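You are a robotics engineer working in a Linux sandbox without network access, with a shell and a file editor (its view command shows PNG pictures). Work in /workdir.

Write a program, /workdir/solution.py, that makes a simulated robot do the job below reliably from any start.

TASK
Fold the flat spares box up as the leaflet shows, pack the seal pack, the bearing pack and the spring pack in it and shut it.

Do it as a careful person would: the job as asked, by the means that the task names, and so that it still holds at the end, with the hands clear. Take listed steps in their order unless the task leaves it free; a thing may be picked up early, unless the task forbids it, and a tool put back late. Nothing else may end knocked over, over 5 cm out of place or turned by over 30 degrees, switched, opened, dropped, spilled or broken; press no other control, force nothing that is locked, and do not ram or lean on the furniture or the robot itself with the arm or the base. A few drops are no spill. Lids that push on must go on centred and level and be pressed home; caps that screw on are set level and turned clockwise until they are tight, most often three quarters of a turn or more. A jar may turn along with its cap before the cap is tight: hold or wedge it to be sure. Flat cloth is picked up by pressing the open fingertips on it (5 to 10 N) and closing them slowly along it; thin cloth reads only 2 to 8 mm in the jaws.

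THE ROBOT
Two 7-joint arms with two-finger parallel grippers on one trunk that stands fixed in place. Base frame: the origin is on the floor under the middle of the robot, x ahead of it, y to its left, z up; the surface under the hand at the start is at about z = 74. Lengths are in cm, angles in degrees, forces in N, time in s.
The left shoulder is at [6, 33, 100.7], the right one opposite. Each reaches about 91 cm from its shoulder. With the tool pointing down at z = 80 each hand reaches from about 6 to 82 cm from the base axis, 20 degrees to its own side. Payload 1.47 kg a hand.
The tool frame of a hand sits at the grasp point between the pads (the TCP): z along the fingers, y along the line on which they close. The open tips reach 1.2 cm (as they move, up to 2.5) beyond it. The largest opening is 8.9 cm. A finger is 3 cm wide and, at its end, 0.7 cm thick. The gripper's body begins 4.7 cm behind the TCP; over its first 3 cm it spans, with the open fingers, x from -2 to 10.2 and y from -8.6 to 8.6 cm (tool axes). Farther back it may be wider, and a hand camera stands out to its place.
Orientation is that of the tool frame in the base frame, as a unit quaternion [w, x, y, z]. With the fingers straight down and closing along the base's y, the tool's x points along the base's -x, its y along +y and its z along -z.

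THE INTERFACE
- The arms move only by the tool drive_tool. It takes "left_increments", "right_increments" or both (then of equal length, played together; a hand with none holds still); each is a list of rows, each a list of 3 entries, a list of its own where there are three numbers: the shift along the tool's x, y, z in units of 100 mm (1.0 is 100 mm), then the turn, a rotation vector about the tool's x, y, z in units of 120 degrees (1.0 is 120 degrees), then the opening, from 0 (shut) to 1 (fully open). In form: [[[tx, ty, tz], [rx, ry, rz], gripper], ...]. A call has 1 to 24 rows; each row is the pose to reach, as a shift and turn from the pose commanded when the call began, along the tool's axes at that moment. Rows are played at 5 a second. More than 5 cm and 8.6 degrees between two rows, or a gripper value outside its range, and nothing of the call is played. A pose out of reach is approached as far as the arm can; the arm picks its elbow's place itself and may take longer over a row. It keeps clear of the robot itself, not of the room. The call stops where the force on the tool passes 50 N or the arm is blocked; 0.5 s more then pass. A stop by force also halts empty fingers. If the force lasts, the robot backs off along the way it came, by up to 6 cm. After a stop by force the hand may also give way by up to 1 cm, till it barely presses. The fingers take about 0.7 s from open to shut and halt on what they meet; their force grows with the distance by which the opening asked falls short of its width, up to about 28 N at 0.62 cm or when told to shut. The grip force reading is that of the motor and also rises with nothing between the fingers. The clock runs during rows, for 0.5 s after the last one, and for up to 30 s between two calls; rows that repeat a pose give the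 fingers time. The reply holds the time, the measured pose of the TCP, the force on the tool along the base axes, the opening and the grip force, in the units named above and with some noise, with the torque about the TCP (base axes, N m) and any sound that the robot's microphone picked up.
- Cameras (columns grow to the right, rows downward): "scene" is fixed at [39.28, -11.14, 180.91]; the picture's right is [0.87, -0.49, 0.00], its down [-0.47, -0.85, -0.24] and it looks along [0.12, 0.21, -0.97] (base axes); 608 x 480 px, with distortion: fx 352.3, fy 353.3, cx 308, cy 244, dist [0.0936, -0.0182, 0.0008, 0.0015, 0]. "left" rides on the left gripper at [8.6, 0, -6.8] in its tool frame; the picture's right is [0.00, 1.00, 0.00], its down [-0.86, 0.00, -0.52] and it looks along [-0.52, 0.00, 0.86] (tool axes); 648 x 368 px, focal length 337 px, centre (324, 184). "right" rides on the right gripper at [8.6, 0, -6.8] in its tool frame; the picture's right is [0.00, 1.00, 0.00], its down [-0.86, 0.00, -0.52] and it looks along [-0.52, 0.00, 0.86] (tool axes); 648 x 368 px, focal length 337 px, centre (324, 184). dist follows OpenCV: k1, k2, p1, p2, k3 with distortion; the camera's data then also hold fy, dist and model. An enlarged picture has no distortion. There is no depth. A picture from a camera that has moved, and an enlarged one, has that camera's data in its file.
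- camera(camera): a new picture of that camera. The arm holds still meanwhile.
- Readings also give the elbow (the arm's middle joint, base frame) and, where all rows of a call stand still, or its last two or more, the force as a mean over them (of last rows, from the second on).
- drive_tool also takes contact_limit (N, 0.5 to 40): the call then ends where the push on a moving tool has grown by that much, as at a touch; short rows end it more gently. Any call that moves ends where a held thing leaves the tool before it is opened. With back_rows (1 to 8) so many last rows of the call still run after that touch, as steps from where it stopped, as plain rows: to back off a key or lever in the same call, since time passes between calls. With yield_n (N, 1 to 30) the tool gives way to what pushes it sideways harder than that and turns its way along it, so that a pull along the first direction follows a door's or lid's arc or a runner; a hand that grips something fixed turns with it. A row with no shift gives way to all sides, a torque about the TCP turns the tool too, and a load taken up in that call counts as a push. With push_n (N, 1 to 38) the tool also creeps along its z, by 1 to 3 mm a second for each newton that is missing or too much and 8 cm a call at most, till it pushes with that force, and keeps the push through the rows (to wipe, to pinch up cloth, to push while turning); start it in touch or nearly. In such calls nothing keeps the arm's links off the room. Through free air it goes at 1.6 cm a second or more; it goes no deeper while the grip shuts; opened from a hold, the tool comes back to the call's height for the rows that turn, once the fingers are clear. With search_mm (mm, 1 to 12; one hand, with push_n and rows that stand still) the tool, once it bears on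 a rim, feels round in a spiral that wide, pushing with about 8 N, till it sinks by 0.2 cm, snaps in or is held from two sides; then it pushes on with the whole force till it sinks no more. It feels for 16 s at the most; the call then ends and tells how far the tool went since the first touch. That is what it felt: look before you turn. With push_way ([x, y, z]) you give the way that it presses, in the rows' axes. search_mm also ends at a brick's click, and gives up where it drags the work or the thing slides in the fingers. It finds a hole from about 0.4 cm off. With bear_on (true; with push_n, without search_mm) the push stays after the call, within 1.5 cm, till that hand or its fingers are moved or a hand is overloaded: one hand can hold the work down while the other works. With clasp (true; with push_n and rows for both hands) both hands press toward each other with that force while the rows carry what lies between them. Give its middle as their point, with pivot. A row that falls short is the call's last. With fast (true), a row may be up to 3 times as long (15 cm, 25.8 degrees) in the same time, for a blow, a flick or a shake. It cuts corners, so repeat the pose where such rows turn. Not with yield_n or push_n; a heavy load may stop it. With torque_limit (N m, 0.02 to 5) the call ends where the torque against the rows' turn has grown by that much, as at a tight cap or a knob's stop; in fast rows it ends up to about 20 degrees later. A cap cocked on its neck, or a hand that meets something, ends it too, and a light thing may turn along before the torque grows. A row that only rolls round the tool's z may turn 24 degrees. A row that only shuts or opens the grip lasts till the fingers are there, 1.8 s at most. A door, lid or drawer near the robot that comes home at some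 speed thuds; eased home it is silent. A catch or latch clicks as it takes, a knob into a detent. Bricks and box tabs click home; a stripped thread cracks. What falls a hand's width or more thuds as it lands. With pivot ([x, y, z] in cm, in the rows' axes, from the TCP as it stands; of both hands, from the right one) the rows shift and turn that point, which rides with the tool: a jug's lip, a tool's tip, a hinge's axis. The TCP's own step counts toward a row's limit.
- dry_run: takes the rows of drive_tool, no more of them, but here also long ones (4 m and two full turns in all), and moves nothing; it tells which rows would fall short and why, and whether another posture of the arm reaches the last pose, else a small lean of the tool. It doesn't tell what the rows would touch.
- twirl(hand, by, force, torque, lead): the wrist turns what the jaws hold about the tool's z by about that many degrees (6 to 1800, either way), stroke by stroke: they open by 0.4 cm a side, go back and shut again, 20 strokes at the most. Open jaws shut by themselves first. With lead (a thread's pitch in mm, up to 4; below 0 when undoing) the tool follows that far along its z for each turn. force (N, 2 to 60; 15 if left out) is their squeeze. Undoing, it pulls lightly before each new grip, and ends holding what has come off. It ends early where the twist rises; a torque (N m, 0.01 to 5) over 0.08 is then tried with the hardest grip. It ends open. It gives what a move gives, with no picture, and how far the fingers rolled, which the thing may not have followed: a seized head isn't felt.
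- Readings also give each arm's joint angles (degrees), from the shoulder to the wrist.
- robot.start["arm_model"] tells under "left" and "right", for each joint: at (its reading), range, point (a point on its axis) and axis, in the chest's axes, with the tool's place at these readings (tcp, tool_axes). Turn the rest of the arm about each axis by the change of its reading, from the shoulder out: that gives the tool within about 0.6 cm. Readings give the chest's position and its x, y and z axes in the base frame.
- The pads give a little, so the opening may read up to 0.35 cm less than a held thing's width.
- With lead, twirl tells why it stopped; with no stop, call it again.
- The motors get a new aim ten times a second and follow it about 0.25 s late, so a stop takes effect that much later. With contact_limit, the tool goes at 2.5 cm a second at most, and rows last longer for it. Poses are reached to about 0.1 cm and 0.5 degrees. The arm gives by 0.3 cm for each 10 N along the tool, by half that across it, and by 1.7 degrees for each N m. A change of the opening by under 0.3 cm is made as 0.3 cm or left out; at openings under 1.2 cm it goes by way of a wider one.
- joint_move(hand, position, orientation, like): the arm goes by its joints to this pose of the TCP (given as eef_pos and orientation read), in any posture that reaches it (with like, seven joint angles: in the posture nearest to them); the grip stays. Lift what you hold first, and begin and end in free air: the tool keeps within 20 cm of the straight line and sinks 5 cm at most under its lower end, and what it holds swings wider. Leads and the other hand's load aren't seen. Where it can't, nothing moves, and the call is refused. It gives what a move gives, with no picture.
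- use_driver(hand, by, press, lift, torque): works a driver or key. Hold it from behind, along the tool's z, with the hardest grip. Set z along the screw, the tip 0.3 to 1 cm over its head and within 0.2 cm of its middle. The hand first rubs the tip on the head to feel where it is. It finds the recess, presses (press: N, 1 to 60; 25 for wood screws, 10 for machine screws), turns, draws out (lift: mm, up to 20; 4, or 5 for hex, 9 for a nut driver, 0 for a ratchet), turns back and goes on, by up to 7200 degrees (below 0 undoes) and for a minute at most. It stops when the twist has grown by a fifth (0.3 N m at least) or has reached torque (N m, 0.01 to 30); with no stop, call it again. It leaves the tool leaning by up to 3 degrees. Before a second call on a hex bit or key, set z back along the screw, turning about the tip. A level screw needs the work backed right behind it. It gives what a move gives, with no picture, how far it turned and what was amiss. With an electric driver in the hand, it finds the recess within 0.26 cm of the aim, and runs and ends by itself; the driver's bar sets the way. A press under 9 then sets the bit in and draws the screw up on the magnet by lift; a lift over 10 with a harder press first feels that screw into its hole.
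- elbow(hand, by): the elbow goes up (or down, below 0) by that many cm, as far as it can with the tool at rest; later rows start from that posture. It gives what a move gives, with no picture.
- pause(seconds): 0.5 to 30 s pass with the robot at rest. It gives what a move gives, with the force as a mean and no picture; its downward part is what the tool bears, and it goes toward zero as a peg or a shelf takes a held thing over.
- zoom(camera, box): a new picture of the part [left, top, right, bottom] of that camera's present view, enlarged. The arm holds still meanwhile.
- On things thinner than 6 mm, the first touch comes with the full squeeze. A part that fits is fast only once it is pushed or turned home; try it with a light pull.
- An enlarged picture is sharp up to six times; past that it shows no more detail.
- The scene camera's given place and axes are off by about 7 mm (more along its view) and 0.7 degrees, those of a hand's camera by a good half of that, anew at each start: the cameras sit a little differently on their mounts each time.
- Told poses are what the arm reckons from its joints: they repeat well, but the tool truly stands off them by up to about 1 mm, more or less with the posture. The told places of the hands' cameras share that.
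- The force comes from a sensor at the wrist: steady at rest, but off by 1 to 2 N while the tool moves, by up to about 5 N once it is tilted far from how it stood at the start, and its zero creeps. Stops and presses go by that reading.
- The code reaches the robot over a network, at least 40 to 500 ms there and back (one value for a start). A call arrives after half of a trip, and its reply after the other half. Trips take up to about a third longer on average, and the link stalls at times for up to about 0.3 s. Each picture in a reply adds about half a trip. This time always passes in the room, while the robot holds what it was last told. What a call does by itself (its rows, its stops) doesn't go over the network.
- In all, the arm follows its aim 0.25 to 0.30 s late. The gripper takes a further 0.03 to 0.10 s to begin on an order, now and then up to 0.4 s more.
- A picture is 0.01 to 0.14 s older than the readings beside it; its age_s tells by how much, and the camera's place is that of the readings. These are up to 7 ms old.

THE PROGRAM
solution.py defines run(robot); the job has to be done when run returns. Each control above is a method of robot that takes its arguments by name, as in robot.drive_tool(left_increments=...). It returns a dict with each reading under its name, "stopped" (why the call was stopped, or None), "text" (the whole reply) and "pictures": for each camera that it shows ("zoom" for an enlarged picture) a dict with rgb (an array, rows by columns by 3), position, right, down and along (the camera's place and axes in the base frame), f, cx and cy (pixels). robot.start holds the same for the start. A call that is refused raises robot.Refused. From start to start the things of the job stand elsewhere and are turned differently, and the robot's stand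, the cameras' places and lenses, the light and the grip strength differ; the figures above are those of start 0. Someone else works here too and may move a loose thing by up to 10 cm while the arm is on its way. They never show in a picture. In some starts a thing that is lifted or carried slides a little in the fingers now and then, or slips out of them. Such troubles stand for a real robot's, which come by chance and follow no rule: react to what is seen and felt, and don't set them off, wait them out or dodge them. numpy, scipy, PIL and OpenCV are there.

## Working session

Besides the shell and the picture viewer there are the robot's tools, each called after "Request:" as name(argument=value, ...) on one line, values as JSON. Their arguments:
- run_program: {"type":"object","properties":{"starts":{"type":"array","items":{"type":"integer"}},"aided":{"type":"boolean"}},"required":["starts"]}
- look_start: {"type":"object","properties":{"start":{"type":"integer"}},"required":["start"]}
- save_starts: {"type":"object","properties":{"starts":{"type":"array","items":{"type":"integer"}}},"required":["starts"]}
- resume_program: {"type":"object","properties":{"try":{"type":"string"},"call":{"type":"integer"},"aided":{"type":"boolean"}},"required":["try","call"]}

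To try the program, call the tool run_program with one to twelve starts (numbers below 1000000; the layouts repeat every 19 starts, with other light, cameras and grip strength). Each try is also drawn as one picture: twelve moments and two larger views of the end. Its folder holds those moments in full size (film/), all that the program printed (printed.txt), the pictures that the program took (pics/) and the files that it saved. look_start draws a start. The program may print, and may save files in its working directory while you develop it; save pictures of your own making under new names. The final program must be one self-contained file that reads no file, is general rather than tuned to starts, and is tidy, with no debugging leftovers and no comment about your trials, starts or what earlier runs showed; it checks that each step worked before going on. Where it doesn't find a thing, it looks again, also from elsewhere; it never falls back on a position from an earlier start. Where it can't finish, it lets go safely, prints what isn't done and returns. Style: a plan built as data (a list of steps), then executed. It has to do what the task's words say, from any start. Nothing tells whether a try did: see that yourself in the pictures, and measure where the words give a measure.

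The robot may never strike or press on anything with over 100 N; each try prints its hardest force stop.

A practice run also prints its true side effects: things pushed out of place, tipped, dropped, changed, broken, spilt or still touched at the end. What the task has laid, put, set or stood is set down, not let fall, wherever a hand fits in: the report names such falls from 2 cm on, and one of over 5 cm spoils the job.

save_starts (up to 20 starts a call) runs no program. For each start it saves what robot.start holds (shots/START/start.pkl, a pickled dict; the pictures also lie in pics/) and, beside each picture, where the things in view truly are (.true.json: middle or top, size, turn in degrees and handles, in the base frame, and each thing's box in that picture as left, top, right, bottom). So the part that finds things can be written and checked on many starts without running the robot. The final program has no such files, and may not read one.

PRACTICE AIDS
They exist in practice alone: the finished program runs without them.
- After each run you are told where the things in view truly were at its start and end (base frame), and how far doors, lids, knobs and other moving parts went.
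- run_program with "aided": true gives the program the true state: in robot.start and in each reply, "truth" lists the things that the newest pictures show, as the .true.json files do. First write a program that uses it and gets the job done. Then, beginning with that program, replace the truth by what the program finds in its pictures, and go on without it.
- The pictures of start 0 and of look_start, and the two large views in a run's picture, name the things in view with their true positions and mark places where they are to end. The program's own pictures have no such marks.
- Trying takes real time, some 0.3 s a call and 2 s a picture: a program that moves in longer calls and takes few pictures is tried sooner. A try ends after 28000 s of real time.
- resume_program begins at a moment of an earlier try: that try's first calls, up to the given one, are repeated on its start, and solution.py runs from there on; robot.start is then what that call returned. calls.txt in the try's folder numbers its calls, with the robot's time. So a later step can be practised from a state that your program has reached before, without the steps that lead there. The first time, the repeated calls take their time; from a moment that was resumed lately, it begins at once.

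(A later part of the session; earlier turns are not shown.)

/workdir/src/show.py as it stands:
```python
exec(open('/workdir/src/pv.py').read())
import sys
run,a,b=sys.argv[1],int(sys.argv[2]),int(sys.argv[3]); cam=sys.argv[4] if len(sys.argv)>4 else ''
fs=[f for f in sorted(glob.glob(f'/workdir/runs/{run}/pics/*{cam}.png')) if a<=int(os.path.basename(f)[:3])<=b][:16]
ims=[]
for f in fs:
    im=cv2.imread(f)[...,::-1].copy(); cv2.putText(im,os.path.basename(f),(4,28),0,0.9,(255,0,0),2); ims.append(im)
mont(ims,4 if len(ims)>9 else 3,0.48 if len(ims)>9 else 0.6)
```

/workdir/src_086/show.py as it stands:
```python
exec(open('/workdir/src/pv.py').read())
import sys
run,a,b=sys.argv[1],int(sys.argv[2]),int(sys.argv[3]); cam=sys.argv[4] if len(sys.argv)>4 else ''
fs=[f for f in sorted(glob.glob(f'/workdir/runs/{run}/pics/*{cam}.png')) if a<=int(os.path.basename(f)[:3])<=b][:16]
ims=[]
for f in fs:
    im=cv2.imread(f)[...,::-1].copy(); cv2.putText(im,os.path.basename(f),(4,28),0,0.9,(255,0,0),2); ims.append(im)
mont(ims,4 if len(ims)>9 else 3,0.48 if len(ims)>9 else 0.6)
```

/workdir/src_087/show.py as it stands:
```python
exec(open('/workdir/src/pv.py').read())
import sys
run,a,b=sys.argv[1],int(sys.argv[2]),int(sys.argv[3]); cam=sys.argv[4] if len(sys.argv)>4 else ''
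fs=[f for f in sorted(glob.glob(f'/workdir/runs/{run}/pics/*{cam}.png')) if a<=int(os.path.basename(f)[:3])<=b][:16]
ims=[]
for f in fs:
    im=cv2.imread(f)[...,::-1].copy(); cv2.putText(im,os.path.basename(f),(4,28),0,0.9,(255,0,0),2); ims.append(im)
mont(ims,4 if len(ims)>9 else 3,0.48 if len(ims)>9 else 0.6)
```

```bash
cd /workdir/src; cat d_job.py; cat f_plan.py
```

```text
# ---------------------------------------------------------------- the job

MIDDLE = np.array([0, 4.0, 0])
MAP_X, MAP_Y = np.indices(MAP_SHAPE) * MAP_CELL + MAP_CORNER[:, None, None]


def footprint(slabs):
    """The cells of the map that lie under convex blocks."""
    mask = np.zeros(MAP_SHAPE, np.uint8)
    for slab in slabs:
        cells = (slab[:, :2] - MAP_CORNER)[:, ::-1] / MAP_CELL
        cv2.fillConvexPoly(mask, cv2.convexHull(np.int32(cells * 8)), 1, shift=3)
    return mask > 0


def room(free):
    """For each cell of the map, how far it is from the nearest cell that is not free."""
    return ndimage.distance_transform_edt(free) * MAP_CELL


def cell(point):
    return tuple(np.clip(np.round((point[:2] - MAP_CORNER) / MAP_CELL), 0, np.array(MAP_SHAPE) - 1).astype(int))


def lid_axes(wall, lid):
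    """The lid's crease in the box frame, the way along the lid and the way into it, for these crease angles."""
    a = wall + lid
    return (np.array([0, 6.4 + 4.8 * cosd(wall), CARD / 2 + 4.8 * sind(wall)]),
            np.array([0, cosd(a), sind(a)]), np.array([0, -sind(a), cosd(a)]))


class Job:
    """What is known of the table, the box and the packs, and the moves that work on them."""

    def __init__(self, robot):
        self.rig = Rig(robot)
        self.eyes = Eyes(self.rig, TABLE)
        self.box = None                               # the frame of the box
        self.angles = dict.fromkeys(BOX.hinges, 0.0)  # the angle of each crease
        self.loose = {}                               # creases that may have moved, and by how much
        self.bent = {}                                # how far each crease was last bent over
        self.views = []                               # the pictures in which the box was last found
        self.packs = {}                               # the frame of each pack
        self.sides = self.bare = None                 # the table's edges, and the map of its free cells
        self.station = None                           # the frame in which the box is worked
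        self.holder = None                            # the hand that pins the box, and where

    # ------------------------------------------------------------ looking

    @property
    def table(self):
        return Frame(0, 0, self.eyes.table, 0)

    @property
    def locked(self):
        return self.rig.heard.count('click') >= 2

    def box_slabs(self, frame=None):
        return BOX.slabs(BOX.placed(frame or self.box, self.angles))

    def pack_slabs(self, name):
        return PACK_SOLIDS[name].slabs(PACK_SOLIDS[name].placed(self.packs[name], {}))

    def all_slabs(self, but=None):
        return self.box_slabs() + [slab for name in self.packs if name != but for slab in self.pack_slabs(name)]

    def on_table(self):
        near, right, left = self.sides
        return (MAP_X > near) & (MAP_Y > right) & (MAP_Y < left)

    def overview(self, ahead=56):
        """Pictures of the whole table from high up on both sides."""
        self.let_go()
        views = []
        for y, outward in ((34, 0), (42, 22)):
            self.rig.go({h: [self.table.tip([ahead, s * y, 34], s * EY, lean(outward, s * EY), MAX_GAP)]
                         for h, s in SIDE.items()}, settle=1)
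            views += [self.eyes.view(h) for h in HANDS]
        return views

    def fit_box(self, views, frame, folded=()):
        """Fit the box near a frame; the creases in `folded` may stand at any angle."""
        angles = dict(self.angles)
        for name in folded:
            if name == 'flap':
                continue
            parent = BOX.panels[name].parent
            if parent in folded and 'ear' not in name:
                choices = [{parent: a, name: b} for a, b in itertools.product(range(0, 105, 8), range(0, 105, 12))]
            else:
                choices = [{name: a} for a in range(-20 if 'ear' in name else 0, 125, 5)]
            angles.update(max([{name: angles[name]}] + choices, key=lambda choice: (
                self.eyes.overlap(views, BOX, 'card', frame, {**angles, **choice})
                - 3 * sum(abs({**angles, **choice}[n] - self.angles[n]) for n in folded))))
        upright = [name for name in self.loose if 'ear' in name or 'side' in name and angles[name] > 55
                   or 'wing' in name and angles[name] > 70 or name == 'flap']
        loose = {name: spread for name, spread in self.loose.items() if name not in upright}
        fit = self.eyes.fit(views, BOX, 'card', frame, angles, loose)
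        for name in upright:
            angle = self.eyes.cut_edge(views, fit.frame, fit.angles, name)
            if angle is not None:
                fit.angles[name] = angle
        return fit

    def find_box(self, views, folded=()):
        """Take the box's place and angles from these pictures, if they show it; it may have been moved."""
        fits = [self.fit_box(views, self.box, folded)] if self.box else []
        if not fits or fits[0].share < 0.55:
            guess = self.box or Frame(55, 0, self.eyes.table, 0)
            frame = self.eyes.search(views, BOX, 'card', guess, self.angles, guess.yaw + np.arange(0, 360, 6))
            fits.append(self.fit_box(views, frame, folded))
        fit = max(fits, key=lambda f: f.count)
        if fit.share < 0.45 or fit.count < 60:
            return False
        self.box, self.angles, self.views = fit.frame, fit.angles, views
        return True

    def look(self, **expected):
        """Find the box from where the hands are, else from above. Name the creases just folded with their angles."""
        expected = {name.replace('_', ' '): angle for name, angle in expected.items()}
        self.angles.update(expected)
        self.loose.update(dict.fromkeys(expected, 6.0))
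        if self.find_box([self.eyes.view(h) for h in HANDS], expected):
            return
        held = self.holder
        if not self.find_box(self.overview(), list(self.loose)):
            raise Trouble('the box is not to be seen')
        self.watch(*HANDS)
        if held:
            raise Trouble('the box had to be let go to be seen')

    def find_pack(self, name, views):
        """Take a pack's place from these pictures, if they show it."""
        solid, colour = PACK_SOLIDS[name], PACKS[name].colour
        frame = Frame(*self.packs.get(name, self.box).origin[:2], self.eyes.table, 0)
        for _ in range(2):
            guess = frame
            frame = self.eyes.search(views, solid, colour, guess, {}, range(0, 180, 15), self.on_table())
            if np.linalg.norm(frame.origin - guess.origin) < 2:
                break
        if footprint(self.box_slabs())[cell(frame.origin)]:
            frame.origin[2] += CARD
        fit = self.eyes.fit(views, solid, colour, frame, {}, {})
        if fit.share < 0.5 or fit.count < 15:
            return False
        self.packs[name] = fit.frame
        return True

    def find_packs(self, names):
        """Look over the whole table for packs, again from elsewhere for those that are missed."""
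        for ahead in (56, 44, 66):
            views = self.overview(ahead)
            names = [name for name in names if not self.find_pack(name, views)]
            if not names:
                return views
        raise Trouble(f'the {names[0]} is not to be seen')

    # ------------------------------------------------------------ small moves

    def raised(self, hand, height):
        """The hand's pose, lifted till its fingertips are that high over the table."""
        rise = self.eyes.table + height - self.rig.tip(hand)[2]
        pose = self.rig.cmd[hand]
        return self.rig.arm[hand].within_reach(pose.moved(EZ * rise)) if rise > 0 else pose

    def watch(self, *hands):
        """Lift these hands to where their cameras see the whole box."""
        x, y, _ = self.box.point([0, 5, 0])
        height, gap = (30, MAX_GAP) if self.angles['back wall'] > 15 else (22, 0)
        self.rig.go({h: [self.raised(h, 9), self.table.tip([x, y + SIDE[h] * 14, height], SIDE[h] * EY, gap=gap)]
                     for h in hands}, settle=1, slack=8)
        if not self.holder:
            for hand in hands:
                self.rig.unwind(hand)

    def release(self):
        """Take the hand that pins the box off it."""
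        if self.holder:
            hand, self.holder = self.holder[0], None
            self.rig.sync(hand)
            self.rig.move(hand, self.raised(hand, 9))
            self.rig.sync(hand)
            self.watch(hand)

    def let_go(self):
        """Open the fingers a little and draw both hands back along them and up, clear of everything."""
        self.holder = None
        for hand in sorted(HANDS, key=lambda h: -self.rig.tip(h)[2]):
            self.rig.sync(hand)
            pose = self.rig.cmd[hand]
            if self.rig.tip(hand)[2] > self.eyes.table + 20:
                continue
            if self.rig.gap(hand) > 0.15:
                pose = pose.opened(min(self.rig.gap(hand) + 1.2, MAX_GAP))
            try:
                self.rig.move(hand, pose, settle=2, slack=8)
                self.rig.move(hand, pose.backed(6.5), step=2, slack=8)
                self.rig.move(hand, self.raised(hand, 22), slack=8)
            except Trouble as trouble:
                print(f'the {hand} hand did not come free: {trouble}')
            self.rig.sync(hand)

    def recover(self, creases):
        """Get both hands clear and find the box afresh; these creases may stand at any angle."""
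        self.let_go()
        if self.box:
            self.watch(*HANDS)
            self.look(**{name: self.angles[name] for name in creases})

    def land(self, hand, pose):
        """Press a fingertip lightly on the table near a pose; gives how far over that pose it rests."""
        self.rig.move(hand, pose.moved(EZ * 0.8), settle=3)
        self.rig.tare(hand)
        self.rig.move(hand, pose.moved(EZ * 0.2), contact_limit=8)
        self.rig.press(hand, [self.rig.cmd[hand]] * 5, 6, way=-EZ)
        rise = self.rig.cmd[hand].p[2] - pose.p[2]
        if self.rig.force(hand)[2] < 2:
            raise Trouble('the finger found no table under it')
        return rise

    def hold(self, hand, X, Y, bearing=0, tilt=15):
        """Pin the base of the box to the table with one shut hand."""
        self.bring_back()
        if self.holder == (hand, X, Y):
            return
        self.release()
        out = np.array([SIDE[hand] * cosd(bearing), sind(bearing), 0])

        def tip(height):
            return self.box.tip([X, Y, height], out, lean(tilt, -out), at=(1.5, 0, 0))

        self.rig.move(hand, tip(12), tip(6.5), settle=2)
        self.rig.tare(hand)
        self.rig.move(hand, tip(0.7), contact_limit=6)
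        inward = self.rig.arm[hand].points[1] - self.box.origin
        self.rig.press(hand, [self.rig.cmd[hand]] * 8, 26, way=lean(8, inward), bear_on=True)
        self.holder = hand, X, Y
        self.look()
        if np.linalg.norm(self.box.local(self.rig.tip(hand, (1.5, 0, 0))) - [X, Y, CARD]) > 1.5:
            raise Trouble('the box was not where the hand came down')

    # ------------------------------------------------------------ packs

    def grasps(self, name):
        """The ways to take a pack by two opposite faces, best first, as hand and orientation in the pack's frame."""
        frame, pack = self.packs[name], PACKS[name]
        others = [slab for other in self.packs if other != name for slab in self.pack_slabs(other)]
        walls = [slab for slab in self.box_slabs() if np.ptp(slab[:, 2]) > 1 and slab[:, 2].min() < frame.origin[2] + 2]
        low = room(~footprint(others + walls))
        high = room(~footprint([slab for slab in self.box_slabs() if slab[:, 2].max() > self.eyes.table + 6]))
        options = []
        for (hand, arm), a in itertools.product(self.rig.arm.items(), range(0, 360, 90)):
            out = unit((frame.origin - arm.points[1]) * [1, 1, 0])
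            x, y = heading(frame.yaw + a), heading(frame.yaw + a + 90)
            if x @ out < -0.3:
                continue
            span = pack.width if a % 180 else pack.length
            fingers = [frame.origin + y * s * (span / 2 + 1) + x * t for s in (1, -1) for t in (1, -1)]
            body = [frame.origin + part for part in (x * 6, x * 11, y * 7, -y * 7)]
            cost = (8 * (span - pack.width) - 3 * x @ out + 60 * max(0, 0.9 - min(low[cell(p)] for p in fingers))
                    + 20 * max(0, 2.5 - min(high[cell(p)] for p in body)))
            for tilt, toward in ((0, out), (8, out), (15, x * (x @ out)), (28, x * (x @ out))):
                R = aim(lean(tilt, toward + 1e-6), x)
                spare = min(arm.spare_reach(Pose(frame.origin + EZ * z, R, 0)) for z in (3, 12))
                if spare > 0.5:
                    options.append((cost + tilt - min(spare, 25) / 2, hand, frame.R.T @ R))
        if not options:
            raise Trouble(f'the {name} is out of reach')
        return [option[1:] for option in sorted(options, key=lambda option: option[0])]

    @staticmethod
    def grip_pose(name, frame, hold, height, play):
        """The pose astride a pack in this frame, `height` over where it is gripped, the jaws wider by `play`."""
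        R, pack = frame.R @ hold, PACKS[name]
        span = pack.width if abs(hold[0, 1]) > 0.7 else pack.length
        low = 1.5 * abs(R[2, 0]) + 3 * abs(R[2, 1])
        return Pose(frame.origin + EZ * (0.35 + low + height) - R[:, 2] * tip_reach(span), R, min(span + play, MAX_GAP))

    def pick(self, name):
        """Shut a hand on a pack. Gives the hand and its orientation in the frame of the pack."""
        for _ in range(4):
            aimed, (hand, hold) = self.packs[name], self.grasps(name)[0]
            inside = footprint(self.box_slabs())[cell(aimed.origin)]
            play = 0.9 if inside else 2.6
            self.stand_aside(OTHER[hand])
            high, near = (self.grip_pose(name, aimed, hold, z, play) for z in (20, 8))
            self.rig.move(hand, self.raised(hand, 22), self.rig.arm[hand].within_reach(high), near, settle=2, slack=3)
            if not self.find_pack(name, [self.eyes.view(hand)]):
                self.find_packs([name])
                continue
            frame, period = self.packs[name], PACKS[name].period
            spin = (frame.yaw - aimed.yaw + period / 2) % period - period / 2
            if np.linalg.norm(frame.origin - aimed.origin) < 1.5 and abs(spin) < 15:
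                break
        else:
            raise Trouble(f'the {name} does not stay in one place')
        frame = self.packs[name] = Frame(*frame.origin, aimed.yaw + spin)
        down, shut = (self.grip_pose(name, frame, hold, 0, p) for p in (play, -0.3))
        self.rig.move(hand, down.moved(EZ * (5.5 if inside else 2.5)), settle=1)
        self.lower(hand, down, 0.6)
        self.rig.move(hand, self.rig.cmd[hand].opened(shut.gap), settle=3)
        if not -0.15 < self.rig.gap(hand) - shut.gap < 0.7 or not self.gripping(hand):
            raise Trouble(f'the fingers missed the {name}')
        return hand, hold

    def lower(self, hand, pose, short, **options):
        """Go down to a pose, or to a touch that comes no more than `short` above it."""
        try:
            self.rig.move(hand, pose, step=1, contact_limit=5, **options)
        except Trouble:
            if self.rig.cmd[hand].p[2] - pose.p[2] > short:
                raise

    def gripping(self, hand):
        return self.rig.last[hand + '_grasp_force'] > 3

    def stand_aside(self, hand):
        s = SIDE[hand]
        aside = self.table.tip([48, s * 36, 28], s * EY)
        if self.rig.cmd[hand].distance(aside)[0] > 15:
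            self.rig.move(hand, self.raised(hand, 22), aside)

    def carry(self, name, hand, hold, route):
        """Deliver a held pack; if its way or its place is blocked, take it back and set it down where it was."""
        try:
            self.deliver(name, hand, hold, route)
        except Trouble:
            if self.gripping(hand):
                gaps = [np.linalg.norm(frame.origin + EZ * height - self.rig.tip(hand)) for frame, height in route]
                self.deliver(name, hand, hold, route[int(np.argmin(gaps))::-1])
            raise

    def deliver(self, name, hand, hold, route):
        """Take a held pack along (frame, height) stops, set it down at the last frame and let go of it."""
        end = route[-1][0]
        self.rig.move(hand, *[self.grip_pose(name, frame, hold, height, -0.3) for frame, height in route], step=3,
                      settle=1, carrying=True)
        if not self.gripping(hand):
            raise Trouble(f'the {name} slipped out')
        self.packs[name] = end
        self.lower(hand, self.grip_pose(name, end, hold, 0, -0.3), 1.5, carrying=True)
        above = self.grip_pose(name, end, hold, 8, 0.8)
        self.rig.move(hand, self.rig.cmd[hand].opened(above.gap), settle=2)
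        self.rig.move(hand, above, settle=2)

    def height_over(self, name, start, end):
        """How high a pack has to be carried between two places to pass over all that lies between."""
        height = 1.0
        for slab in self.all_slabs(but=name):
            space = room(~footprint([slab]))
            if min(space[cell(start + (end - start) * t)] for t in np.linspace(0, 1, 30)) < 5:
                height = max(height, slab[:, 2].max() - self.eyes.table + 0.7)
        return height

    # ------------------------------------------------------------ making room

    def survey(self):
        """Find the box, the table's edges and the packs, and choose where to fold."""
        for hand, s in SIDE.items():
            self.rig.hop(hand, self.table.tip([52, s * 34, 34], s * EY, gap=MAX_GAP))
        views = self.overview()
        if not self.find_box(views):
            views += self.overview(44) + self.overview(66)
            if not self.find_box(views):
                return False
        for _ in range(2):  # once the packs are known, their edges cannot pass for the table's
            self.sides = self.eyes.table_sides(views, self.all_slabs())
            missed = [name for name in PACKS if not self.find_pack(name, views)]
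        if missed:
            self.find_packs(missed)
        under_things = (room(~footprint(self.all_slabs())) < 2.5) & self.on_table()
        self.bare = self.eyes.bare_table(views, self.sides) | under_things
        self.station = Frame(max(51.5, self.sides[0] + 7), -10, self.eyes.table, 90)
        return True

    def route(self):
        """The frames that the flat box is dragged through: over to the station, round, and into place."""
        if abs(wrap(self.station.yaw - self.box.yaw)) < 15:
            return [self.station]
        centre = self.station.point(MIDDLE)
        centre[0] = max(centre[0], self.sides[0] + 10)
        return [Frame(*(centre - turn(EZ, yaw) @ MIDDLE), yaw) for yaw in (self.box.yaw, 90)] + [self.station]

    def work_area(self):
        """The cells that the box sweeps on its route and that the fingers need around it."""
        slabs, frames = [], [self.box] + self.route()
        for a, b in zip(frames, frames[1:]):
            for t in np.linspace(0, 1, 25):
                yaw = a.yaw + t * wrap(b.yaw - a.yaw)
                middle = a.point(MIDDLE) * (1 - t) + b.point(MIDDLE) * t
                slabs += self.box_slabs(Frame(*(middle - turn(EZ, yaw) @ MIDDLE), yaw))
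        slabs.append(self.station.point([(x, y, 0) for x in (-19, 19) for y in (-12, 12)]))
        return footprint(slabs)

    def in_the_way(self, name, area):
        upright = abs(self.grasps(name)[0][1][2, 2]) > 0.999
        return room(~area)[footprint(self.pack_slabs(name))].min() < 1.5 or not upright

    def parking(self, name, hand, area):
        """The nearest free place and turn for a pack outside the work area."""
        start, pack = self.packs[name], PACKS[name]
        others = footprint([slab for other in self.packs if other != name for slab in self.pack_slabs(other)])
        radius = math.hypot(pack.width, pack.length) / 2
        space = np.minimum.reduce([room(~area) - 1.5, room(self.bare) - 0.5, room(~others) - 2]) - radius
        shoulder = self.rig.arm[hand].points[1]
        span = np.hypot(MAP_X - shoulder[0], MAP_Y - shoulder[1])
        cost = np.hypot(MAP_X - start.origin[0], MAP_Y - start.origin[1]) + 25 * np.clip(1 - space, 0, None)
        cost[(span > 66) | (span < 30) | (space < -1.5)] = np.inf
        best = np.unravel_index(np.argmin(cost), MAP_SHAPE)
        if not np.isfinite(cost[best]):
            return None
        return Frame(MAP_X[best], MAP_Y[best], self.eyes.table, start.yaw)

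    def clear_packs(self):
        """Set aside the packs that lie where the box is to be turned and folded, or too far off."""
        area = self.work_area()
        for name in sorted(PACKS, key=lambda n: -abs(self.packs[n].origin[1] - self.station.origin[1])):
            if self.in_the_way(name, area):
                hand, hold = self.pick(name)
                start, end = self.packs[name], self.parking(name, hand, area)
                if end is None:
                    raise Trouble(f'there is no room for the {name}')
                height = self.height_over(name, start.origin, end.origin)
                self.carry(name, hand, hold, [(start, height), (end, height)])
        self.find_box(self.find_packs(list(PACKS)))
        area = self.work_area()
        return not any(room(~area)[footprint(self.pack_slabs(name))].min() < 0.5 for name in PACKS)

    def drag(self, goal):
        """One stroke toward a frame, with a fingertip of each hand pressed on the box."""
        middle = self.box.point(MIDDLE)
        shift = (goal.point(MIDDLE) - middle) * 1.05
        spin = float(np.clip(wrap(goal.yaw - self.box.yaw) * 1.35, -50, 50))
        flat = footprint([slab for slab in self.box_slabs() if np.ptp(slab[:, 2]) < 1])
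        raised = footprint([slab for slab in self.box_slabs() if np.ptp(slab[:, 2]) >= 1])
        inland = (room(ndimage.binary_closing(flat)) > 1.8) & (room(~raised) > 2.8)
        arms = {}
        for hand, s in SIDE.items():
            way = heading(90 * s - spin / 2)
            reach = 13 if way @ self.box.R[:, 1] < -0.3 else 17  # short of the front wall's double crease
            spots = [way * r - self.box.R[:, 1] * back for back in (4, 2, 0) for r in np.arange(5, reach, 0.5)]
            spots = [spot for spot in spots if inland[cell(middle + spot)]]
            if not spots:
                raise Trouble('the box offers no place to drag it by')
            arms[hand] = spots[-1]

        def tip(hand, t, height):
            point = middle + shift * t + turn(EZ, spin * t) @ arms[hand]
            return self.table.tip([*point[:2], height], heading(60 * SIDE[hand] + spin * (t - 0.5)))

        self.rig.go({h: [tip(h, 0, 10), tip(h, 0, 2.5)] for h in HANDS}, settle=1)
        self.rig.go({h: [tip(h, 0, 0.55)] for h in HANDS}, contact_limit=8)
        self.rig.go({h: [self.rig.cmd[h]] * 3 for h in HANDS}, push_n=4)
        heights = {h: self.rig.tip(h)[2] - self.eyes.table for h in HANDS}
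        for hand in HANDS:
            self.rig.sync(hand)
        self.rig.go({h: [tip(h, t, heights[h]) for t in np.linspace(0, 1, 15)[1:]] for h in HANDS}, push_n=4)
        for hand in HANDS:
            self.rig.sync(hand)
        self.rig.go({h: [self.raised(h, 5)] for h in HANDS})
        for hand in HANDS:
            self.rig.sync(hand)
        yaw = self.box.yaw + spin / 1.35
        self.box = Frame(*(middle + shift / 1.05 - turn(EZ, yaw) @ MIDDLE), yaw)
        middle = self.box.point(MIDDLE)
        self.rig.go({h: [self.table.tip([middle[0], middle[1] + s * 16, 27], s * EY)] for h, s in SIDE.items()},
                    settle=1)
        self.look()

    def bring_box(self):
        """Drag the flat box to the station, its lid toward the robot."""
        def off(goal):
            return np.linalg.norm(goal.point(MIDDLE) - self.box.point(MIDDLE)), abs(wrap(goal.yaw - self.box.yaw))

        for _ in range(16):
            route = self.route()
            if len(route) == 1 and off(route[0])[0] < 0.9 and off(route[0])[1] < 2.5:
                return True
            self.drag(route[0] if len(route) == 1 or off(route[0])[0] > 5 else route[1])
        return False

    def bring_back(self):
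        """Bring the box back to its station if it has strayed, or stands too near the table's edge."""
        shift = self.box.origin - self.station.origin
        if (np.linalg.norm(shift) > 3 or shift[0] > 2 or self.box.origin[0] < self.sides[0] + 6
                or abs(wrap(self.box.yaw - self.station.yaw)) > 8):
            self.release()
            if self.locked:
                self.take_tray()
                self.leave_tray()
            elif not self.bring_box():
                raise Trouble('the box would not go back to its place')

    def calibrate(self):
        """Learn how the hand cameras sit on their mounts from pictures of the flat box from all round."""
        views, middle = [], self.box.point(MIDDLE)
        for bearing, height in ((45, 22), (135, 30), (90, 14), (90, 24)):
            self.rig.go({h: [self.table.tip(middle * [1, 1, 0] + heading(s * bearing) * [5, 15, 0] + EZ * height,
                                            heading(s * bearing))] for h, s in SIDE.items()}, settle=2)
            views += [self.eyes.view(h) for h in HANDS]
        for _ in range(3):
            fit = self.eyes.fit(views, BOX, 'card', self.box, {}, {}, calibrate=True)
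            self.box = fit.frame
        if fit.share < 0.75:
            self.eyes.mount = {h: np.zeros(6) for h in HANDS}
            raise Trouble('the pictures do not agree')
        self.watch(*HANDS)
        return True


# ---------------------------------------------------------------- the plan

TABLE = 74.0
Step = namedtuple('Step', 'name action arguments tries creases', defaults=((), 3, ()))
FRONT, BACK = ('front wall', 'wall top', 'inner wall'), ('back wall', 'lid')
PLAN = [
    Step('find the box and the packs', Job.survey, tries=2),
    Step('set the packs aside', Job.clear_packs, tries=8),
    Step('turn the flat box lid toward the robot', Job.bring_box),
    Step('see that no pack is in the way', Job.clear_packs, tries=5),
    Step('check the cameras on the flat box', Job.calibrate),
    Step('lift the right side', Job.lift_side, ('right',), 6, ('right side',)),
    Step('fold the right side up', Job.bend_side, ('right',), 3, ('right side',)),
    Step('lift the left side', Job.lift_side, ('left',), 6, ('left side',)),
    Step('fold the left side up', Job.bend_side, ('left',), 3, ('left side',)),
    Step('fold the left front ear in', Job.fold_ear, ('left', 'front')),
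    Step('fold the left back ear in', Job.fold_ear, ('left', 'back')),
    Step('stand the left side upright', Job.square_side, ('left',)),
    Step('fold the right front ear in', Job.fold_ear, ('right', 'front')),
    Step('fold the right back ear in', Job.fold_ear, ('right', 'back')),
    Step('stand the right side upright', Job.square_side, ('right',)),
    Step('fold the front wall up', Job.raise_front, (), 6, FRONT),
    Step('roll the inner wall over the ears', Job.roll_front, (), 4, FRONT),
    Step('press its tabs into the slots', Job.lock_tabs),
    Step('fold the back wall and the lid up', Job.raise_back, (), 3, BACK),
    Step('fold the wings up', Job.roll_wings, (), 3, ('left wing', 'right wing')),
    Step('fold the left wing in', Job.pinch_wing, ('left',), 5),
    Step('fold the right wing in', Job.pinch_wing, ('right',), 5),
    Step('fold the flap in', Job.fold_flap, (), 3, ('flap',)),
    *[Step(f'pack the {name}', Job.put_in, (name,), 8) for name in PACKS],
    Step('count the packs in the tray', Job.count_packs, tries=4),
    Step('shut the lid', Job.shut_lid, (), 4, BACK),
    Step('see that the wings are inside', Job.check_wings, tries=2),
]


def attempt(job, step):
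    """Try a step till it has worked. After any trouble it is only tried again once the box has been seen afresh."""
    troubled = False
    for _ in range(step.tries):
        try:
            if troubled:
                job.recover(step.creases)
                troubled = False
            if step.action(job, *step.arguments):
                return True
            print(f'{step.name}: it did not work')
        except Trouble as trouble:
            print(f'{step.name}: {trouble}')
            troubled = True
    return False


def run(robot):
    job = Job(robot)
    for done, step in enumerate(PLAN):
        if not attempt(job, step):
            print('Not done: ' + '; '.join(left.name for left in PLAN[done:]))
            break
    else:
        print('The box is folded, packed and shut.')
    try:
        job.let_go()
    except Trouble as trouble:
        print(f'letting go: {trouble}')
```

```bash
cd /workdir/src; ./py show.py 087_start239 445 514 left; echo; for r in 236 237 249; do echo == $r; cat ../runs/087_start$r/printed.txt; grep -n -i -E "stop|force" ../runs/087_start$r/calls.txt | head -5; done; head -5 ../runs/087_start236/calls.txt
```

```text
== 236
turn the flat box lid toward the robot: stopped in row 4 (right hand): the force on the tool passed its limit at 50 N (the readings are from after the stop); the commanded pose is now the measured one
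The box is folded, packed and shut.
== 237
turn the flat box lid toward the robot: stopped in row 3 (right hand): the force on the tool passed its limit at 50 N (the readings are from after the stop); the commanded pose is now the measured one
The box is folded, packed and shut.
== 249
turn the flat box lid toward the robot: stopped in row 7 (left hand): the force on the tool passed its limit at 50 N (the readings are from after the stop); the commanded pose is now the measured one
The box is folded, packed and shut.
1 5.3 s joint_move
2 7.5 s joint_move
3 8.6 s drive_tool
4 8.8 s camera
5 9.0 s camera
```

View /tmp/m.png

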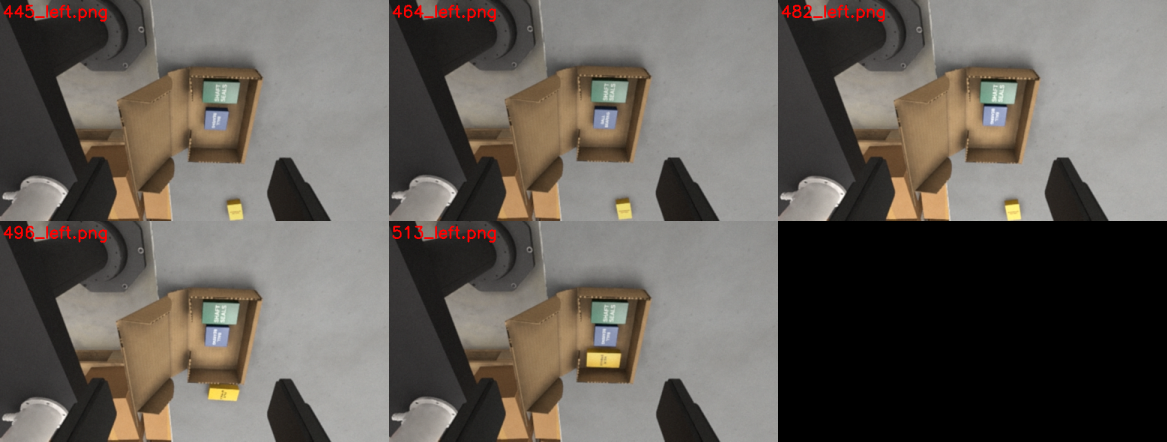

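```bash
cd /workdir/src; cat a_base.py; cat peek.py; cat mk; cat z_dev.py; cat x_trace.py
```

```text
"""Fold the flat spares box up, pack the three packs in it and shut it.

Lengths are in cm, angles in degrees, forces in N. The box frame has its origin under the middle of the
base panel, X along the front wall, Y toward the lid and z up. The box is worked with its lid toward the
robot, so the left hand is on its +X side.
"""
import contextlib
import itertools
import math
import re
from collections import namedtuple

import cv2
import numpy as np
from scipy import ndimage
from scipy.spatial.transform import Rotation

HANDS = ('left', 'right')
SIDE = {'left': 1, 'right': -1}
OTHER = {'left': 'right', 'right': 'left'}
MAX_GAP = 8.9
EX, EY, EZ = np.eye(3)


class Trouble(Exception):
    """A move or a look did not go as planned."""


# ---------------------------------------------------------------- geometry

def sind(a):
    return math.sin(math.radians(a))


def cosd(a):
    return math.cos(math.radians(a))


def wrap(a):
    return (a + 180) % 360 - 180


def unit(v):
    v = np.asarray(v, float)
    return v / np.linalg.norm(v)


def heading(a):
    return np.array([cosd(a), sind(a), 0.0])


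def bearing_of(v):
    return math.degrees(math.atan2(v[1], v[0]))


def turn(axis, a):
    return Rotation.from_rotvec(unit(axis) * math.radians(a)).as_matrix()


def lean(a, toward):
    """The direction that is a degrees off straight down, toward a level direction."""
    return unit([toward[0], toward[1], 0]) * sind(a) - EZ * cosd(a)


def aim(z, x):
    """The tool orientation with its fingers along z and its camera toward x."""
    z = unit(z)
    x = unit(np.asarray(x, float) - z * np.dot(x, z))
    return np.column_stack([x, np.cross(z, x), z])


def tip_reach(gap):
    """How far the fingertips stand beyond the TCP at this opening."""
    return float(np.interp(gap, [0, 1, 2, 3, 4, 5, 6, 7, 8, 8.9],
                           [2.46, 2.53, 2.56, 2.53, 2.46, 2.34, 2.16, 1.93, 1.62, 1.28]))


class Pose:
    """A place and orientation of a TCP, with the opening of the fingers."""

    def __init__(self, p, R, gap):
        self.p, self.R, self.gap = np.array(p, float), np.array(R, float), float(gap)

    def moved(self, shift):
        return Pose(self.p + shift, self.R, self.gap)

    def opened(self, gap):
        return Pose(self.p, self.R, gap)

    def backed(self, length):
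        return self.moved(-self.R[:, 2] * length)

    def distance(self, other):
        angle = Rotation.from_matrix(self.R.T @ other.R).magnitude()
        return np.linalg.norm(other.p - self.p), math.degrees(angle)

    def toward(self, other, t, swing=0.0):
        """The pose part of the way to another, turning about the vertical by `swing` and else the shortest way."""
        spin = Rotation.from_matrix(self.R.T @ turn(EZ, -swing) @ other.R).as_rotvec()
        R = turn(EZ, swing * t) @ self.R @ Rotation.from_rotvec(spin * t).as_matrix()
        return Pose(self.p + (other.p - self.p) * t, R, self.gap + (other.gap - self.gap) * t)


class Frame:
    """An upright frame whose origin lies on the table."""

    def __init__(self, x, y, z, yaw):
        self.origin, self.yaw = np.array([x, y, z], float), wrap(yaw)
        self.R = turn(EZ, yaw)

    def point(self, p):
        return self.origin + np.asarray(p, float) @ self.R.T

    def local(self, p):
        return (np.asarray(p, float) - self.origin) @ self.R

    def tip(self, p, x, z=-EZ, gap=0.0, at=(0, 0, 0)):
        """The pose that puts the fingertip (or the spot `at` off it, in tool axes) on the point p."""
        R = self.R @ aim(z, x)
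        return Pose(self.point(p) - R @ (EZ * tip_reach(gap) + at), R, gap)


# ---------------------------------------------------------------- the arms

class Arm:
    """The kinematics of one arm, to choose its posture and to tell what it can reach."""

    def __init__(self, model, chest):
        self.zero = np.array(model['at'], float)
        self.limits = np.array(model['range'], float)
        self.points = np.array(model['point'], float) + chest
        self.axes = np.array([unit(a) for a in model['axis']])
        self.tcp = np.array(model['tcp'], float) + chest
        u, _, vt = np.linalg.svd(np.array(model['tool_axes'], float).T)
        self.tool = u @ vt

    def forward(self, q):
        turns = Rotation.from_rotvec(self.axes * np.radians(q - self.zero)[:, None]).as_matrix()
        R, t, points, axes = np.eye(3), np.zeros(3), [], []
        for T, point, axis in zip(turns, self.points, self.axes):
            points.append(R @ point + t)
            axes.append(R @ axis)
            t, R = t + R @ (point - T @ point), R @ T
        return R @ self.tcp + t, R @ self.tool, np.array(points), np.array(axes)

    def inverse(self, pose, q):
        q = np.array(q, float)
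        for _ in range(60):
            p, R, points, axes = self.forward(q)
            error = np.r_[(pose.p - p) / 30, Rotation.from_matrix(pose.R @ R.T).as_rotvec()]
            J = np.vstack([np.cross(axes, p - points).T / 30, axes.T])
            inverse = J.T @ np.linalg.inv(J @ J.T + 1e-4 * np.eye(6))
            relax = -np.radians(q) * [0, 0, 1, 0, 0.3, 0, 0]
            step = inverse @ error + 0.3 * (relax - inverse @ (J @ relax))
            size = np.abs(step).max()
            q = np.clip(q + np.degrees(step) * min(1, 0.3 / (size + 1e-9)),
                        self.limits[:, 0] + 2, self.limits[:, 1] - 2)
            if size < 1e-3:
                break
        return q, np.linalg.norm(error[:3]) * 30 + np.degrees(np.linalg.norm(error[3:])) * 0.3

    def posture(self, pose):
        """Joint angles for a pose, elbow up and wrist little twisted."""
        out = pose.p - pose.R[:, 2] * 25 - self.points[0]
        swing = bearing_of(out) * self.axes[0][2]
        tries = [self.inverse(pose, [swing, 10, 0, 90, 0, 70, roll]) for roll in (-120, 0, 120)]
        return min(tries, key=lambda t: t[1] * 100 + np.abs(t[0]) @ [0, 0, 1, 0, 1, 0, 0.3])[0]

    def twist(self, pose):
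        """How far the wrist is rolled in a pose with the fingers down; it cannot pass half a turn."""
        return wrap(bearing_of(pose.R[:, 0]) - bearing_of(pose.p - self.points[1]))

    def swing(self, a, b):
        """The turn about the vertical between two poses where the wrist has to go the long way round, else 0."""
        roll = self.twist(b) - self.twist(a)
        swing = roll + wrap(bearing_of(b.p - self.points[1]) - bearing_of(a.p - self.points[1]))
        return swing if abs(swing) > 150 and max(a.R[2, 2], b.R[2, 2]) < -0.8 else 0.0

    def spare_reach(self, pose):
        """How much farther from its shoulder the wrist could go in this pose."""
        z = pose.R[:, 2]
        out = pose.p - z * 24.7 - self.points[1]
        return 63.0 - math.hypot(out @ z, np.linalg.norm(out - z * (out @ z)) - 7.6)

    def within_reach(self, pose):
        """A pose in free air, drawn in toward the shoulder if it is too far off."""
        return pose.moved(unit((self.points[1] - pose.p) * [1, 1, 0]) * 1.3 * max(0, 1 - self.spare_reach(pose)))


class Rig:
    """Both arms, driven by absolute poses."""

    def __init__(self, robot):
        self.robot = robot
        self.last = robot.start
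        self.heard = ''
        chest = np.array(robot.start['chest position'])
        self.arm = {h: Arm(robot.start['arm_model'][h], chest) for h in HANDS}
        self.cmd = {h: self.measured(h) for h in HANDS}
        self.zero = {h: np.zeros(3) for h in HANDS}

    def call(self, name, **args):
        try:
            reply = getattr(self.robot, name)(**args)
        except self.robot.Refused as why:
            raise Trouble(f'{name} was refused: {why}')
        if 'left_eef_pos' in reply:
            self.last = reply
        self.heard += ' '.join(line for line in reply['text'].splitlines() if 'heard' in line)
        return reply

    def measured(self, hand):
        w, x, y, z = self.last[hand + '_orientation']
        return Pose(self.last[hand + '_eef_pos'], Rotation.from_quat([x, y, z, w]).as_matrix(),
                    self.last[hand + '_finger_gap'])

    def gap(self, hand):
        return self.last[hand + '_finger_gap']

    def tip(self, hand, at=(0, 0, 0)):
        pose = self.measured(hand)
        return pose.p + pose.R @ (EZ * tip_reach(self.cmd[hand].gap) + at)

    def force(self, hand):
        """The force on the tool since it was last tared."""
        return np.array(self.last.get(hand + '_mean force', self.last[hand + '_ft_force'])) - self.zero[hand]

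    def tare(self, hand):
        self.zero[hand] = self.zero[hand] + self.force(hand)

    def sync(self, hand):
        self.cmd[hand] = self.measured(hand).opened(self.cmd[hand].gap)

    def wait(self, seconds):
        self.call('pause', seconds=seconds)

    def rows(self, hand, poses):
        base = self.cmd[hand]
        return [[(base.R.T @ (q.p - base.p) / 10).tolist(),
                 (Rotation.from_matrix(base.R.T @ q.R).as_rotvec(degrees=True) / 120).tolist(),
                 float(np.clip(q.gap / MAX_GAP, 0, 1))] for q in poses]

    def go(self, ways, step=4.0, settle=0, carrying=False, slack=0.4, **options):
        """Take each hand through its list of poses, together; then stand still for `settle` rows."""
        at, path = {h: self.cmd[h] for h in ways}, []
        for i in range(max(map(len, ways.values()))):
            to = {h: way[min(i, len(way) - 1)] for h, way in ways.items()}
            swings = {h: self.arm[h].swing(at[h], to[h]) for h in ways}
            spans = [(*at[h].distance(to[h]), 1.15 * abs(swings[h])) for h in ways]
            n = max(1, *(math.ceil(max(d / step, a / 8, b / 8) - 1e-6) for d, a, b in spans))
            path += [{h: at[h].toward(to[h], (k + 1) / n, swings[h]) for h in ways} for k in range(n)]
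            at = to
        path += [at] * settle
        while path:
            part = path[:24 if len(path) <= 24 else min(24, len(path) - settle - 1)]
            rows = {h + '_increments': self.rows(h, [row[h] for row in part]) for h in ways}
            reply = self.call('drive_tool', **rows, **options)
            stopped, played = reply['stopped'], len(part)
            if stopped or 'out of reach' in reply['text']:
                row = re.search(r'row (\d+)', stopped or '')
                played = int(row.group(1)) if row else played
                for h in ways:
                    self.cmd[h] = self.measured(h).opened(part[played - 1][h].gap)
                if stopped and (carrying or 'left the tool' not in stopped):
                    raise Trouble(stopped)
                if not stopped and max(self.cmd[h].distance(part[-1][h])[0] for h in ways) > slack:
                    raise Trouble('a pose is out of reach')
            else:
                self.cmd.update(part[-1])
            path = path[played:]

    def move(self, hand, *poses, **options):
        self.go({hand: list(poses)}, **options)

    def press(self, hand, poses, force, way=None, **options):
        """Go through poses while pushing along `way` (the fingers, if none is given) with this force."""
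        R = self.cmd[hand].R
        if way is None:
            way = R[:, 2]
        else:
            options['push_way'] = (R.T @ way).tolist()
        self.go({hand: poses}, push_n=float(np.clip(force - self.zero[hand] @ way, 1, 38)), **options)
        self.sync(hand)

    def hop(self, hand, pose):
        """Go to a pose in free air by the joints, into the usual posture."""
        x, y, z, w = Rotation.from_matrix(pose.R).as_quat()
        reply = self.call('joint_move', hand=hand, position=pose.p.tolist(), orientation=[w, x, y, z],
                          like=self.arm[hand].posture(pose).tolist())
        self.sync(hand)
        if reply['stopped']:
            raise Trouble(reply['stopped'])
        if abs(self.cmd[hand].gap - pose.gap) > 0.2:
            self.move(hand, pose)

    def unwind(self, hand):
        """Bring an arm whose elbow has wandered back into the usual posture; the hand has to be in free air."""
        pose = self.cmd[hand]
        if np.abs(self.arm[hand].posture(pose) - self.last[hand + '_joint angles']).max() > 30:
            with contextlib.suppress(Trouble):
                self.hop(hand, pose)
import numpy as np
def run(robot):
    s = robot.start
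    print(s.get('text', '')[:1500])
    for cam in ('scene', 'left', 'right'):
        r = robot.camera(camera=cam)
        print(cam, [(t['name'].replace('flat spares box', ''), round(t['now'], 1)) for t in r.get('truth') or [] if 'now' in t and abs(t['now']) > 0.5],
              [(t['centre'], t['yaw']) for t in r.get('truth') or [] if t['name'] == 'flat spares box'])
    r = robot.pause(seconds=1)
    print({k: r[k] for k in r if 'force' in k or 'eef' in k})
#!/usr/bin/env python3
"""mk [final] [truth] [RUN STEPWORDS] [extra.py]"""
import sys,pickle,zlib,base64
a=sys.argv[1:]; P='/workdir/src/'
s=''.join(open(P+f).read() for f in ('a_base.py','b_model.py','c_eyes.py','d_job.py','e_fold.py','f_plan.py'))
if 'final' not in a:
    s+=open(P+'z_dev.py').read()
    if 'truth' in a: s+='\nUSE_TRUTH = True\n'; a.remove('truth')
    for f in [x for x in a if x.endswith('.py')]: s+='\n'+open(P+f).read(); a.remove(f)
    if a:
        S=pickle.load(open(f'/workdir/runs/{a[0]}/states.pkl','rb')); name=[n for n in S if a[1] in n][0]
        s+=f'\nRESUME = ({name!r}, {base64.b64encode(zlib.compress(S[name]))!r})\n'; print(name,'call',pickle.loads(S[name])['call'])
compile(s,'solution.py','exec'); open('/workdir/solution.py','w').write(s)

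import builtins, pickle, time, traceback
_log = open('log.txt', 'w')
_log2 = open('log2.txt', 'w')
def print(*a, file2=0, **k):
    builtins.print(*a, **k, file=_log2 if file2 else _log, flush=True)
log = print
np.set_printoptions(precision=2, suppress=True, linewidth=200)
TRUTH, NCALL, DATA, STEP = {}, [0], [], ['']
USE_TRUTH = False
JOB = [None]
def tname(n):
    n = n.replace('flat spares box ', '').replace('lid wing', 'wing').replace('lid flap', 'flap')
    return n.replace('left', '@').replace('right', 'left').replace('@', 'right')
def short(n): return n if n == 'lid' else ''.join(w[0] for w in n.split())
_call = Rig.call
def _dev_call(self, name, **args):
    r = _call(self, name, **args)
    NCALL[0] += 1
    for t in r.get('truth') or []:
        TRUTH[tname(t['name'])] = dict(t, call=NCALL[0])
    if r.get('stopped') or 'out of reach' in r['text']:
        log('   [%d] STOP' % NCALL[0], (r.get('stopped') or ''.join(re.findall('.*out of reach.*', r['text'])))[:130])
    if JOB[0] and JOB[0].box and 'left_eef_pos' in r and name != 'camera':
        b = JOB[0].box
        print(NCALL[0], name[:5], *['%s%s%s g%.1f/%.0f F%s' % (h[0], '*' if h + '_increments' in args or args.get('hand') == h else ' ', b.local(self.measured(h).p + self.measured(h).R[:, 2] * tip_reach(self.gap(h))).round(2), self.gap(h), r[h + '_grasp_force'], (self.force(h) @ b.R).round(0)) for h in HANDS], *[k for k in ('push_n', 'contact_limit') if k in args], *([np.int32(r[h + '_joint angles']) for h in HANDS] if r.get('stopped') or 'out of reach' in r['text'] else []), file2=1)
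    if 'heard' in r['text']: log('   [%d]' % NCALL[0], *re.findall('heard.*', r['text']))
    if name == 'camera' and args['camera'] in HANDS:
        h = args['camera']
        DATA.append(dict(tag=STEP[0], call=NCALL[0], hand=h, pic={k: v for k, v in r['pictures'][h].items() if k != 'rgb'}, png=cv2.imencode('.png', r['pictures'][h]['rgb'])[1], truth=r.get('truth'), pose={k: (self.measured(k).p, self.measured(k).R, self.gap(k)) for k in HANDS}))
    return r
Rig.call = _dev_call
def true_box():
    b = TRUTH['flat spares box']; yaws = [b['yaw']]
    for k, off in (('front wall', 180), ('back wall', 0), ('right side', 90), ('left side', -90)):
        if k in TRUTH:
            a = TRUTH[k]['axis']; d = wrap(math.degrees(math.atan2(a[1], a[0])) - off - b['yaw'])
            if abs(d) < 1: yaws += [b['yaw'] + d] * 2
    return Frame(*b['centre'][:2], 74, np.mean(yaws))
_find_box = Job.find_box
FITS = []
_fit_box = Job.fit_box
def _dev_fit_box(self, *a, **k):
    f = _fit_box(self, *a, **k); FITS.append(f); return f
Job.fit_box = _dev_fit_box
def _dev_find_box(self, views, folded=()):
    FITS.clear(); before = dict(box=self.box and (*self.box.origin, self.box.yaw), angles=dict(self.angles), loose=dict(self.loose), folded=list(folded), n=len(views), mount=dict(self.eyes.mount), white=dict(self.eyes.white))
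    DATA[-1]['look'] = before
    ok = _find_box(self, views, folded)
    s = '  [%d] look %s' % (NCALL[0], ' '.join('%.2f/%d' % (f.share, f.count) for f in FITS))
    if self.box: s += ' at %.1f %.1f %.0f' % (*self.box.origin[:2], self.box.yaw)
    if 'flat spares box' in TRUTH and self.box:
        t = true_box(); e = t.local(self.box.origin); s += ' err %.2f %.2f %.1f |' % (e[0], e[1], wrap(self.box.yaw - t.yaw))
        for n in BOX.hinges:
            if n in TRUTH and TRUTH[n]['call'] > NCALL[0] - len(views):
                a = TRUTH[n]['now']; d = self.angles.get(n, 0) - a
                if n in folded or abs(d) > 3 or abs(a - TRUTH.get('_' + n, 0)) > 3: s += ' %s %.0f(%+.0f)' % (short(n), a, d); TRUTH['_' + n] = a
                if USE_TRUTH: self.angles[n] = a if abs(a) > 0.5 else 0
        if USE_TRUTH: self.box, ok = t, True
    else: s += ' |' + ''.join(' %s %.0f' % (short(n), self.angles[n]) for n in folded)
    log(s)
    return ok
Job.find_box = _dev_find_box
_find_pack = Job.find_pack
def _dev_find_pack(self, name, views):
    ok = _find_pack(self, name, views)
    e = self.packs[name].origin[:2] - TRUTH[name]['centre'][:2] if ok and name in TRUTH else None
    if not ok or e is not None and np.abs(e).max() > (0.3 if self.eyes.mount['left'].any() else 0.9): log('  [%d] pack' % NCALL[0], name, ok, e)
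    return ok
Job.find_pack = _dev_find_pack
_attempt = attempt
def attempt(job, step):
    STEP[0] = step.name; JOB[0] = job
    state = {k: v for k, v in job.__dict__.items() if k not in ('rig', 'eyes', 'views')}
    enc = lambda v: ('F', *v.origin, v.yaw) if isinstance(v, Frame) else {k: enc(x) for k, x in v.items()} if isinstance(v, dict) else v
    STATES[step.name] = pickle.dumps(dict(call=NCALL[0], job=enc(state), mount=job.eyes.mount, white=job.eyes.white, table=job.eyes.table, heard=job.rig.heard, cmd={h: (c.p, c.R, c.gap) for h, c in job.rig.cmd.items()}, model=MODEL[0]))
    log('[%d] t=%.0f %s' % (NCALL[0], job.rig.last['t'], step.name))
    if 'left_joint angles' in job.rig.last: print('J', step.name, *[(np.round(job.rig.last[h + '_joint angles']), np.round(job.rig.arm[h].posture(job.rig.cmd[h]))) for h in HANDS], file2=1)
    return _attempt(job, step)
STATES, MODEL, RESUME = {}, [None], None
_run = run
def run(robot):
    try:
        if RESUME:
            import base64, zlib
            name, blob = RESUME; st = pickle.loads(zlib.decompress(base64.b64decode(blob)))
            robot.start.setdefault('arm_model', st['model'][0]); robot.start.setdefault('chest position', st['model'][1])
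            for h in HANDS:
                c = st['cmd'][h]; x, y, z, w = Rotation.from_matrix(c[1]).as_quat()
                for k, v in (('_eef_pos', list(c[0])), ('_orientation', [w, x, y, z]), ('_finger_gap', c[2]), ('_ft_force', [0, 0, 0])): robot.start.setdefault(h + k, v)
            robot.start.setdefault('t', 0)
            dec = lambda v: Frame(*v[1:]) if isinstance(v, tuple) and v and v[0] == 'F' else {k: dec(x) for k, x in v.items()} if isinstance(v, dict) else v
            init = Job.__init__
            def _init(self, robot):
                init(self, robot); self.__dict__.update(dec(st['job'])); self.eyes.mount, self.eyes.white, self.eyes.table = st['mount'], st['white'], st['table']
                self.angles = {**dict.fromkeys(BOX.hinges, 0.0), **self.angles}; self.rig.heard = st['heard']; self.rig.cmd = {h: Pose(*c) for h, c in st['cmd'].items()}
            Job.__init__ = _init; NCALL[0] = st['call']
            del PLAN[:[s.name for s in PLAN].index(globals().get('RENAME', name))]
        MODEL[0] = (robot.start['arm_model'], robot.start['chest position'])
        _run(robot)
    except Exception:
        log(traceback.format_exc()[-900:])
    finally:
        pickle.dump(DATA, open('data.pkl', 'wb')); pickle.dump(STATES, open('states.pkl', 'wb'))
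TRACE, CHUNK, SHOW, LAST = globals().get('TRACE', ()), globals().get('CHUNK', 24), globals().get('SHOW', ()), globals().get('LAST')
_att2 = attempt
def attempt(job, step):
    JOB[0] = job
    ok = _att2(job, step._replace(tries=globals().get('TRIES', step.tries)))
    if LAST and LAST in step.name: raise SystemExit
    return ok
_run2 = run
def run(robot):
    try: _run2(robot)
    except SystemExit: pass
def trace(rig, hands, tag=''):
    job = JOB[0]; f = {h: rig.force(h) @ job.box.R for h in HANDS}; tips = {h: job.box.local(rig.tip(h)) for h in HANDS}
    for cam in globals().get('CAMS', ('scene',)): r = rig.call('camera', camera=cam)
    n = len(globals().get('CAMS', ('scene',)))
    s = ' '.join('%s %.0f' % (short(k), TRUTH[k]['now']) for k in BOX.hinges if k in TRUTH and TRUTH[k]['call'] > NCALL[0] - n and (short(k) in SHOW))
    if TRUTH.get('flat spares box', {}).get('call', 0) > NCALL[0] - n:
        t = true_box(); s += ' box %s %.0f' % (job.box.local(t.origin)[:2].round(1), wrap(t.yaw - job.box.yaw))
    log('  T%d' % NCALL[0], tag, *['%s %s g%.1f F%s' % (h[0], tips[h].round(1), rig.gap(h), f[h].round(0)) for h in hands], s)
_go = Rig.go
def _trace_go(self, ways, step=4.0, settle=0, **k):
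    if not any(w in STEP[0] for w in TRACE): return _go(self, ways, step=step, settle=settle, **k)
    n = max(map(len, ways.values())); chunk = 99 if 'push_n' in k else CHUNK
    for i in range(0, n, chunk):
        part = {h: w[i:i + chunk] or w[-1:] for h, w in ways.items()}
        _go(self, part, step=step, settle=settle if i + chunk >= n else 0, **k)
        if any(JOB[0].box.local(self.tip(h))[2] < globals().get('BELOW', 9.5) and h in globals().get('WHO', HANDS) for h in ways): trace(self, list(ways))
Rig.go = _trace_go
```

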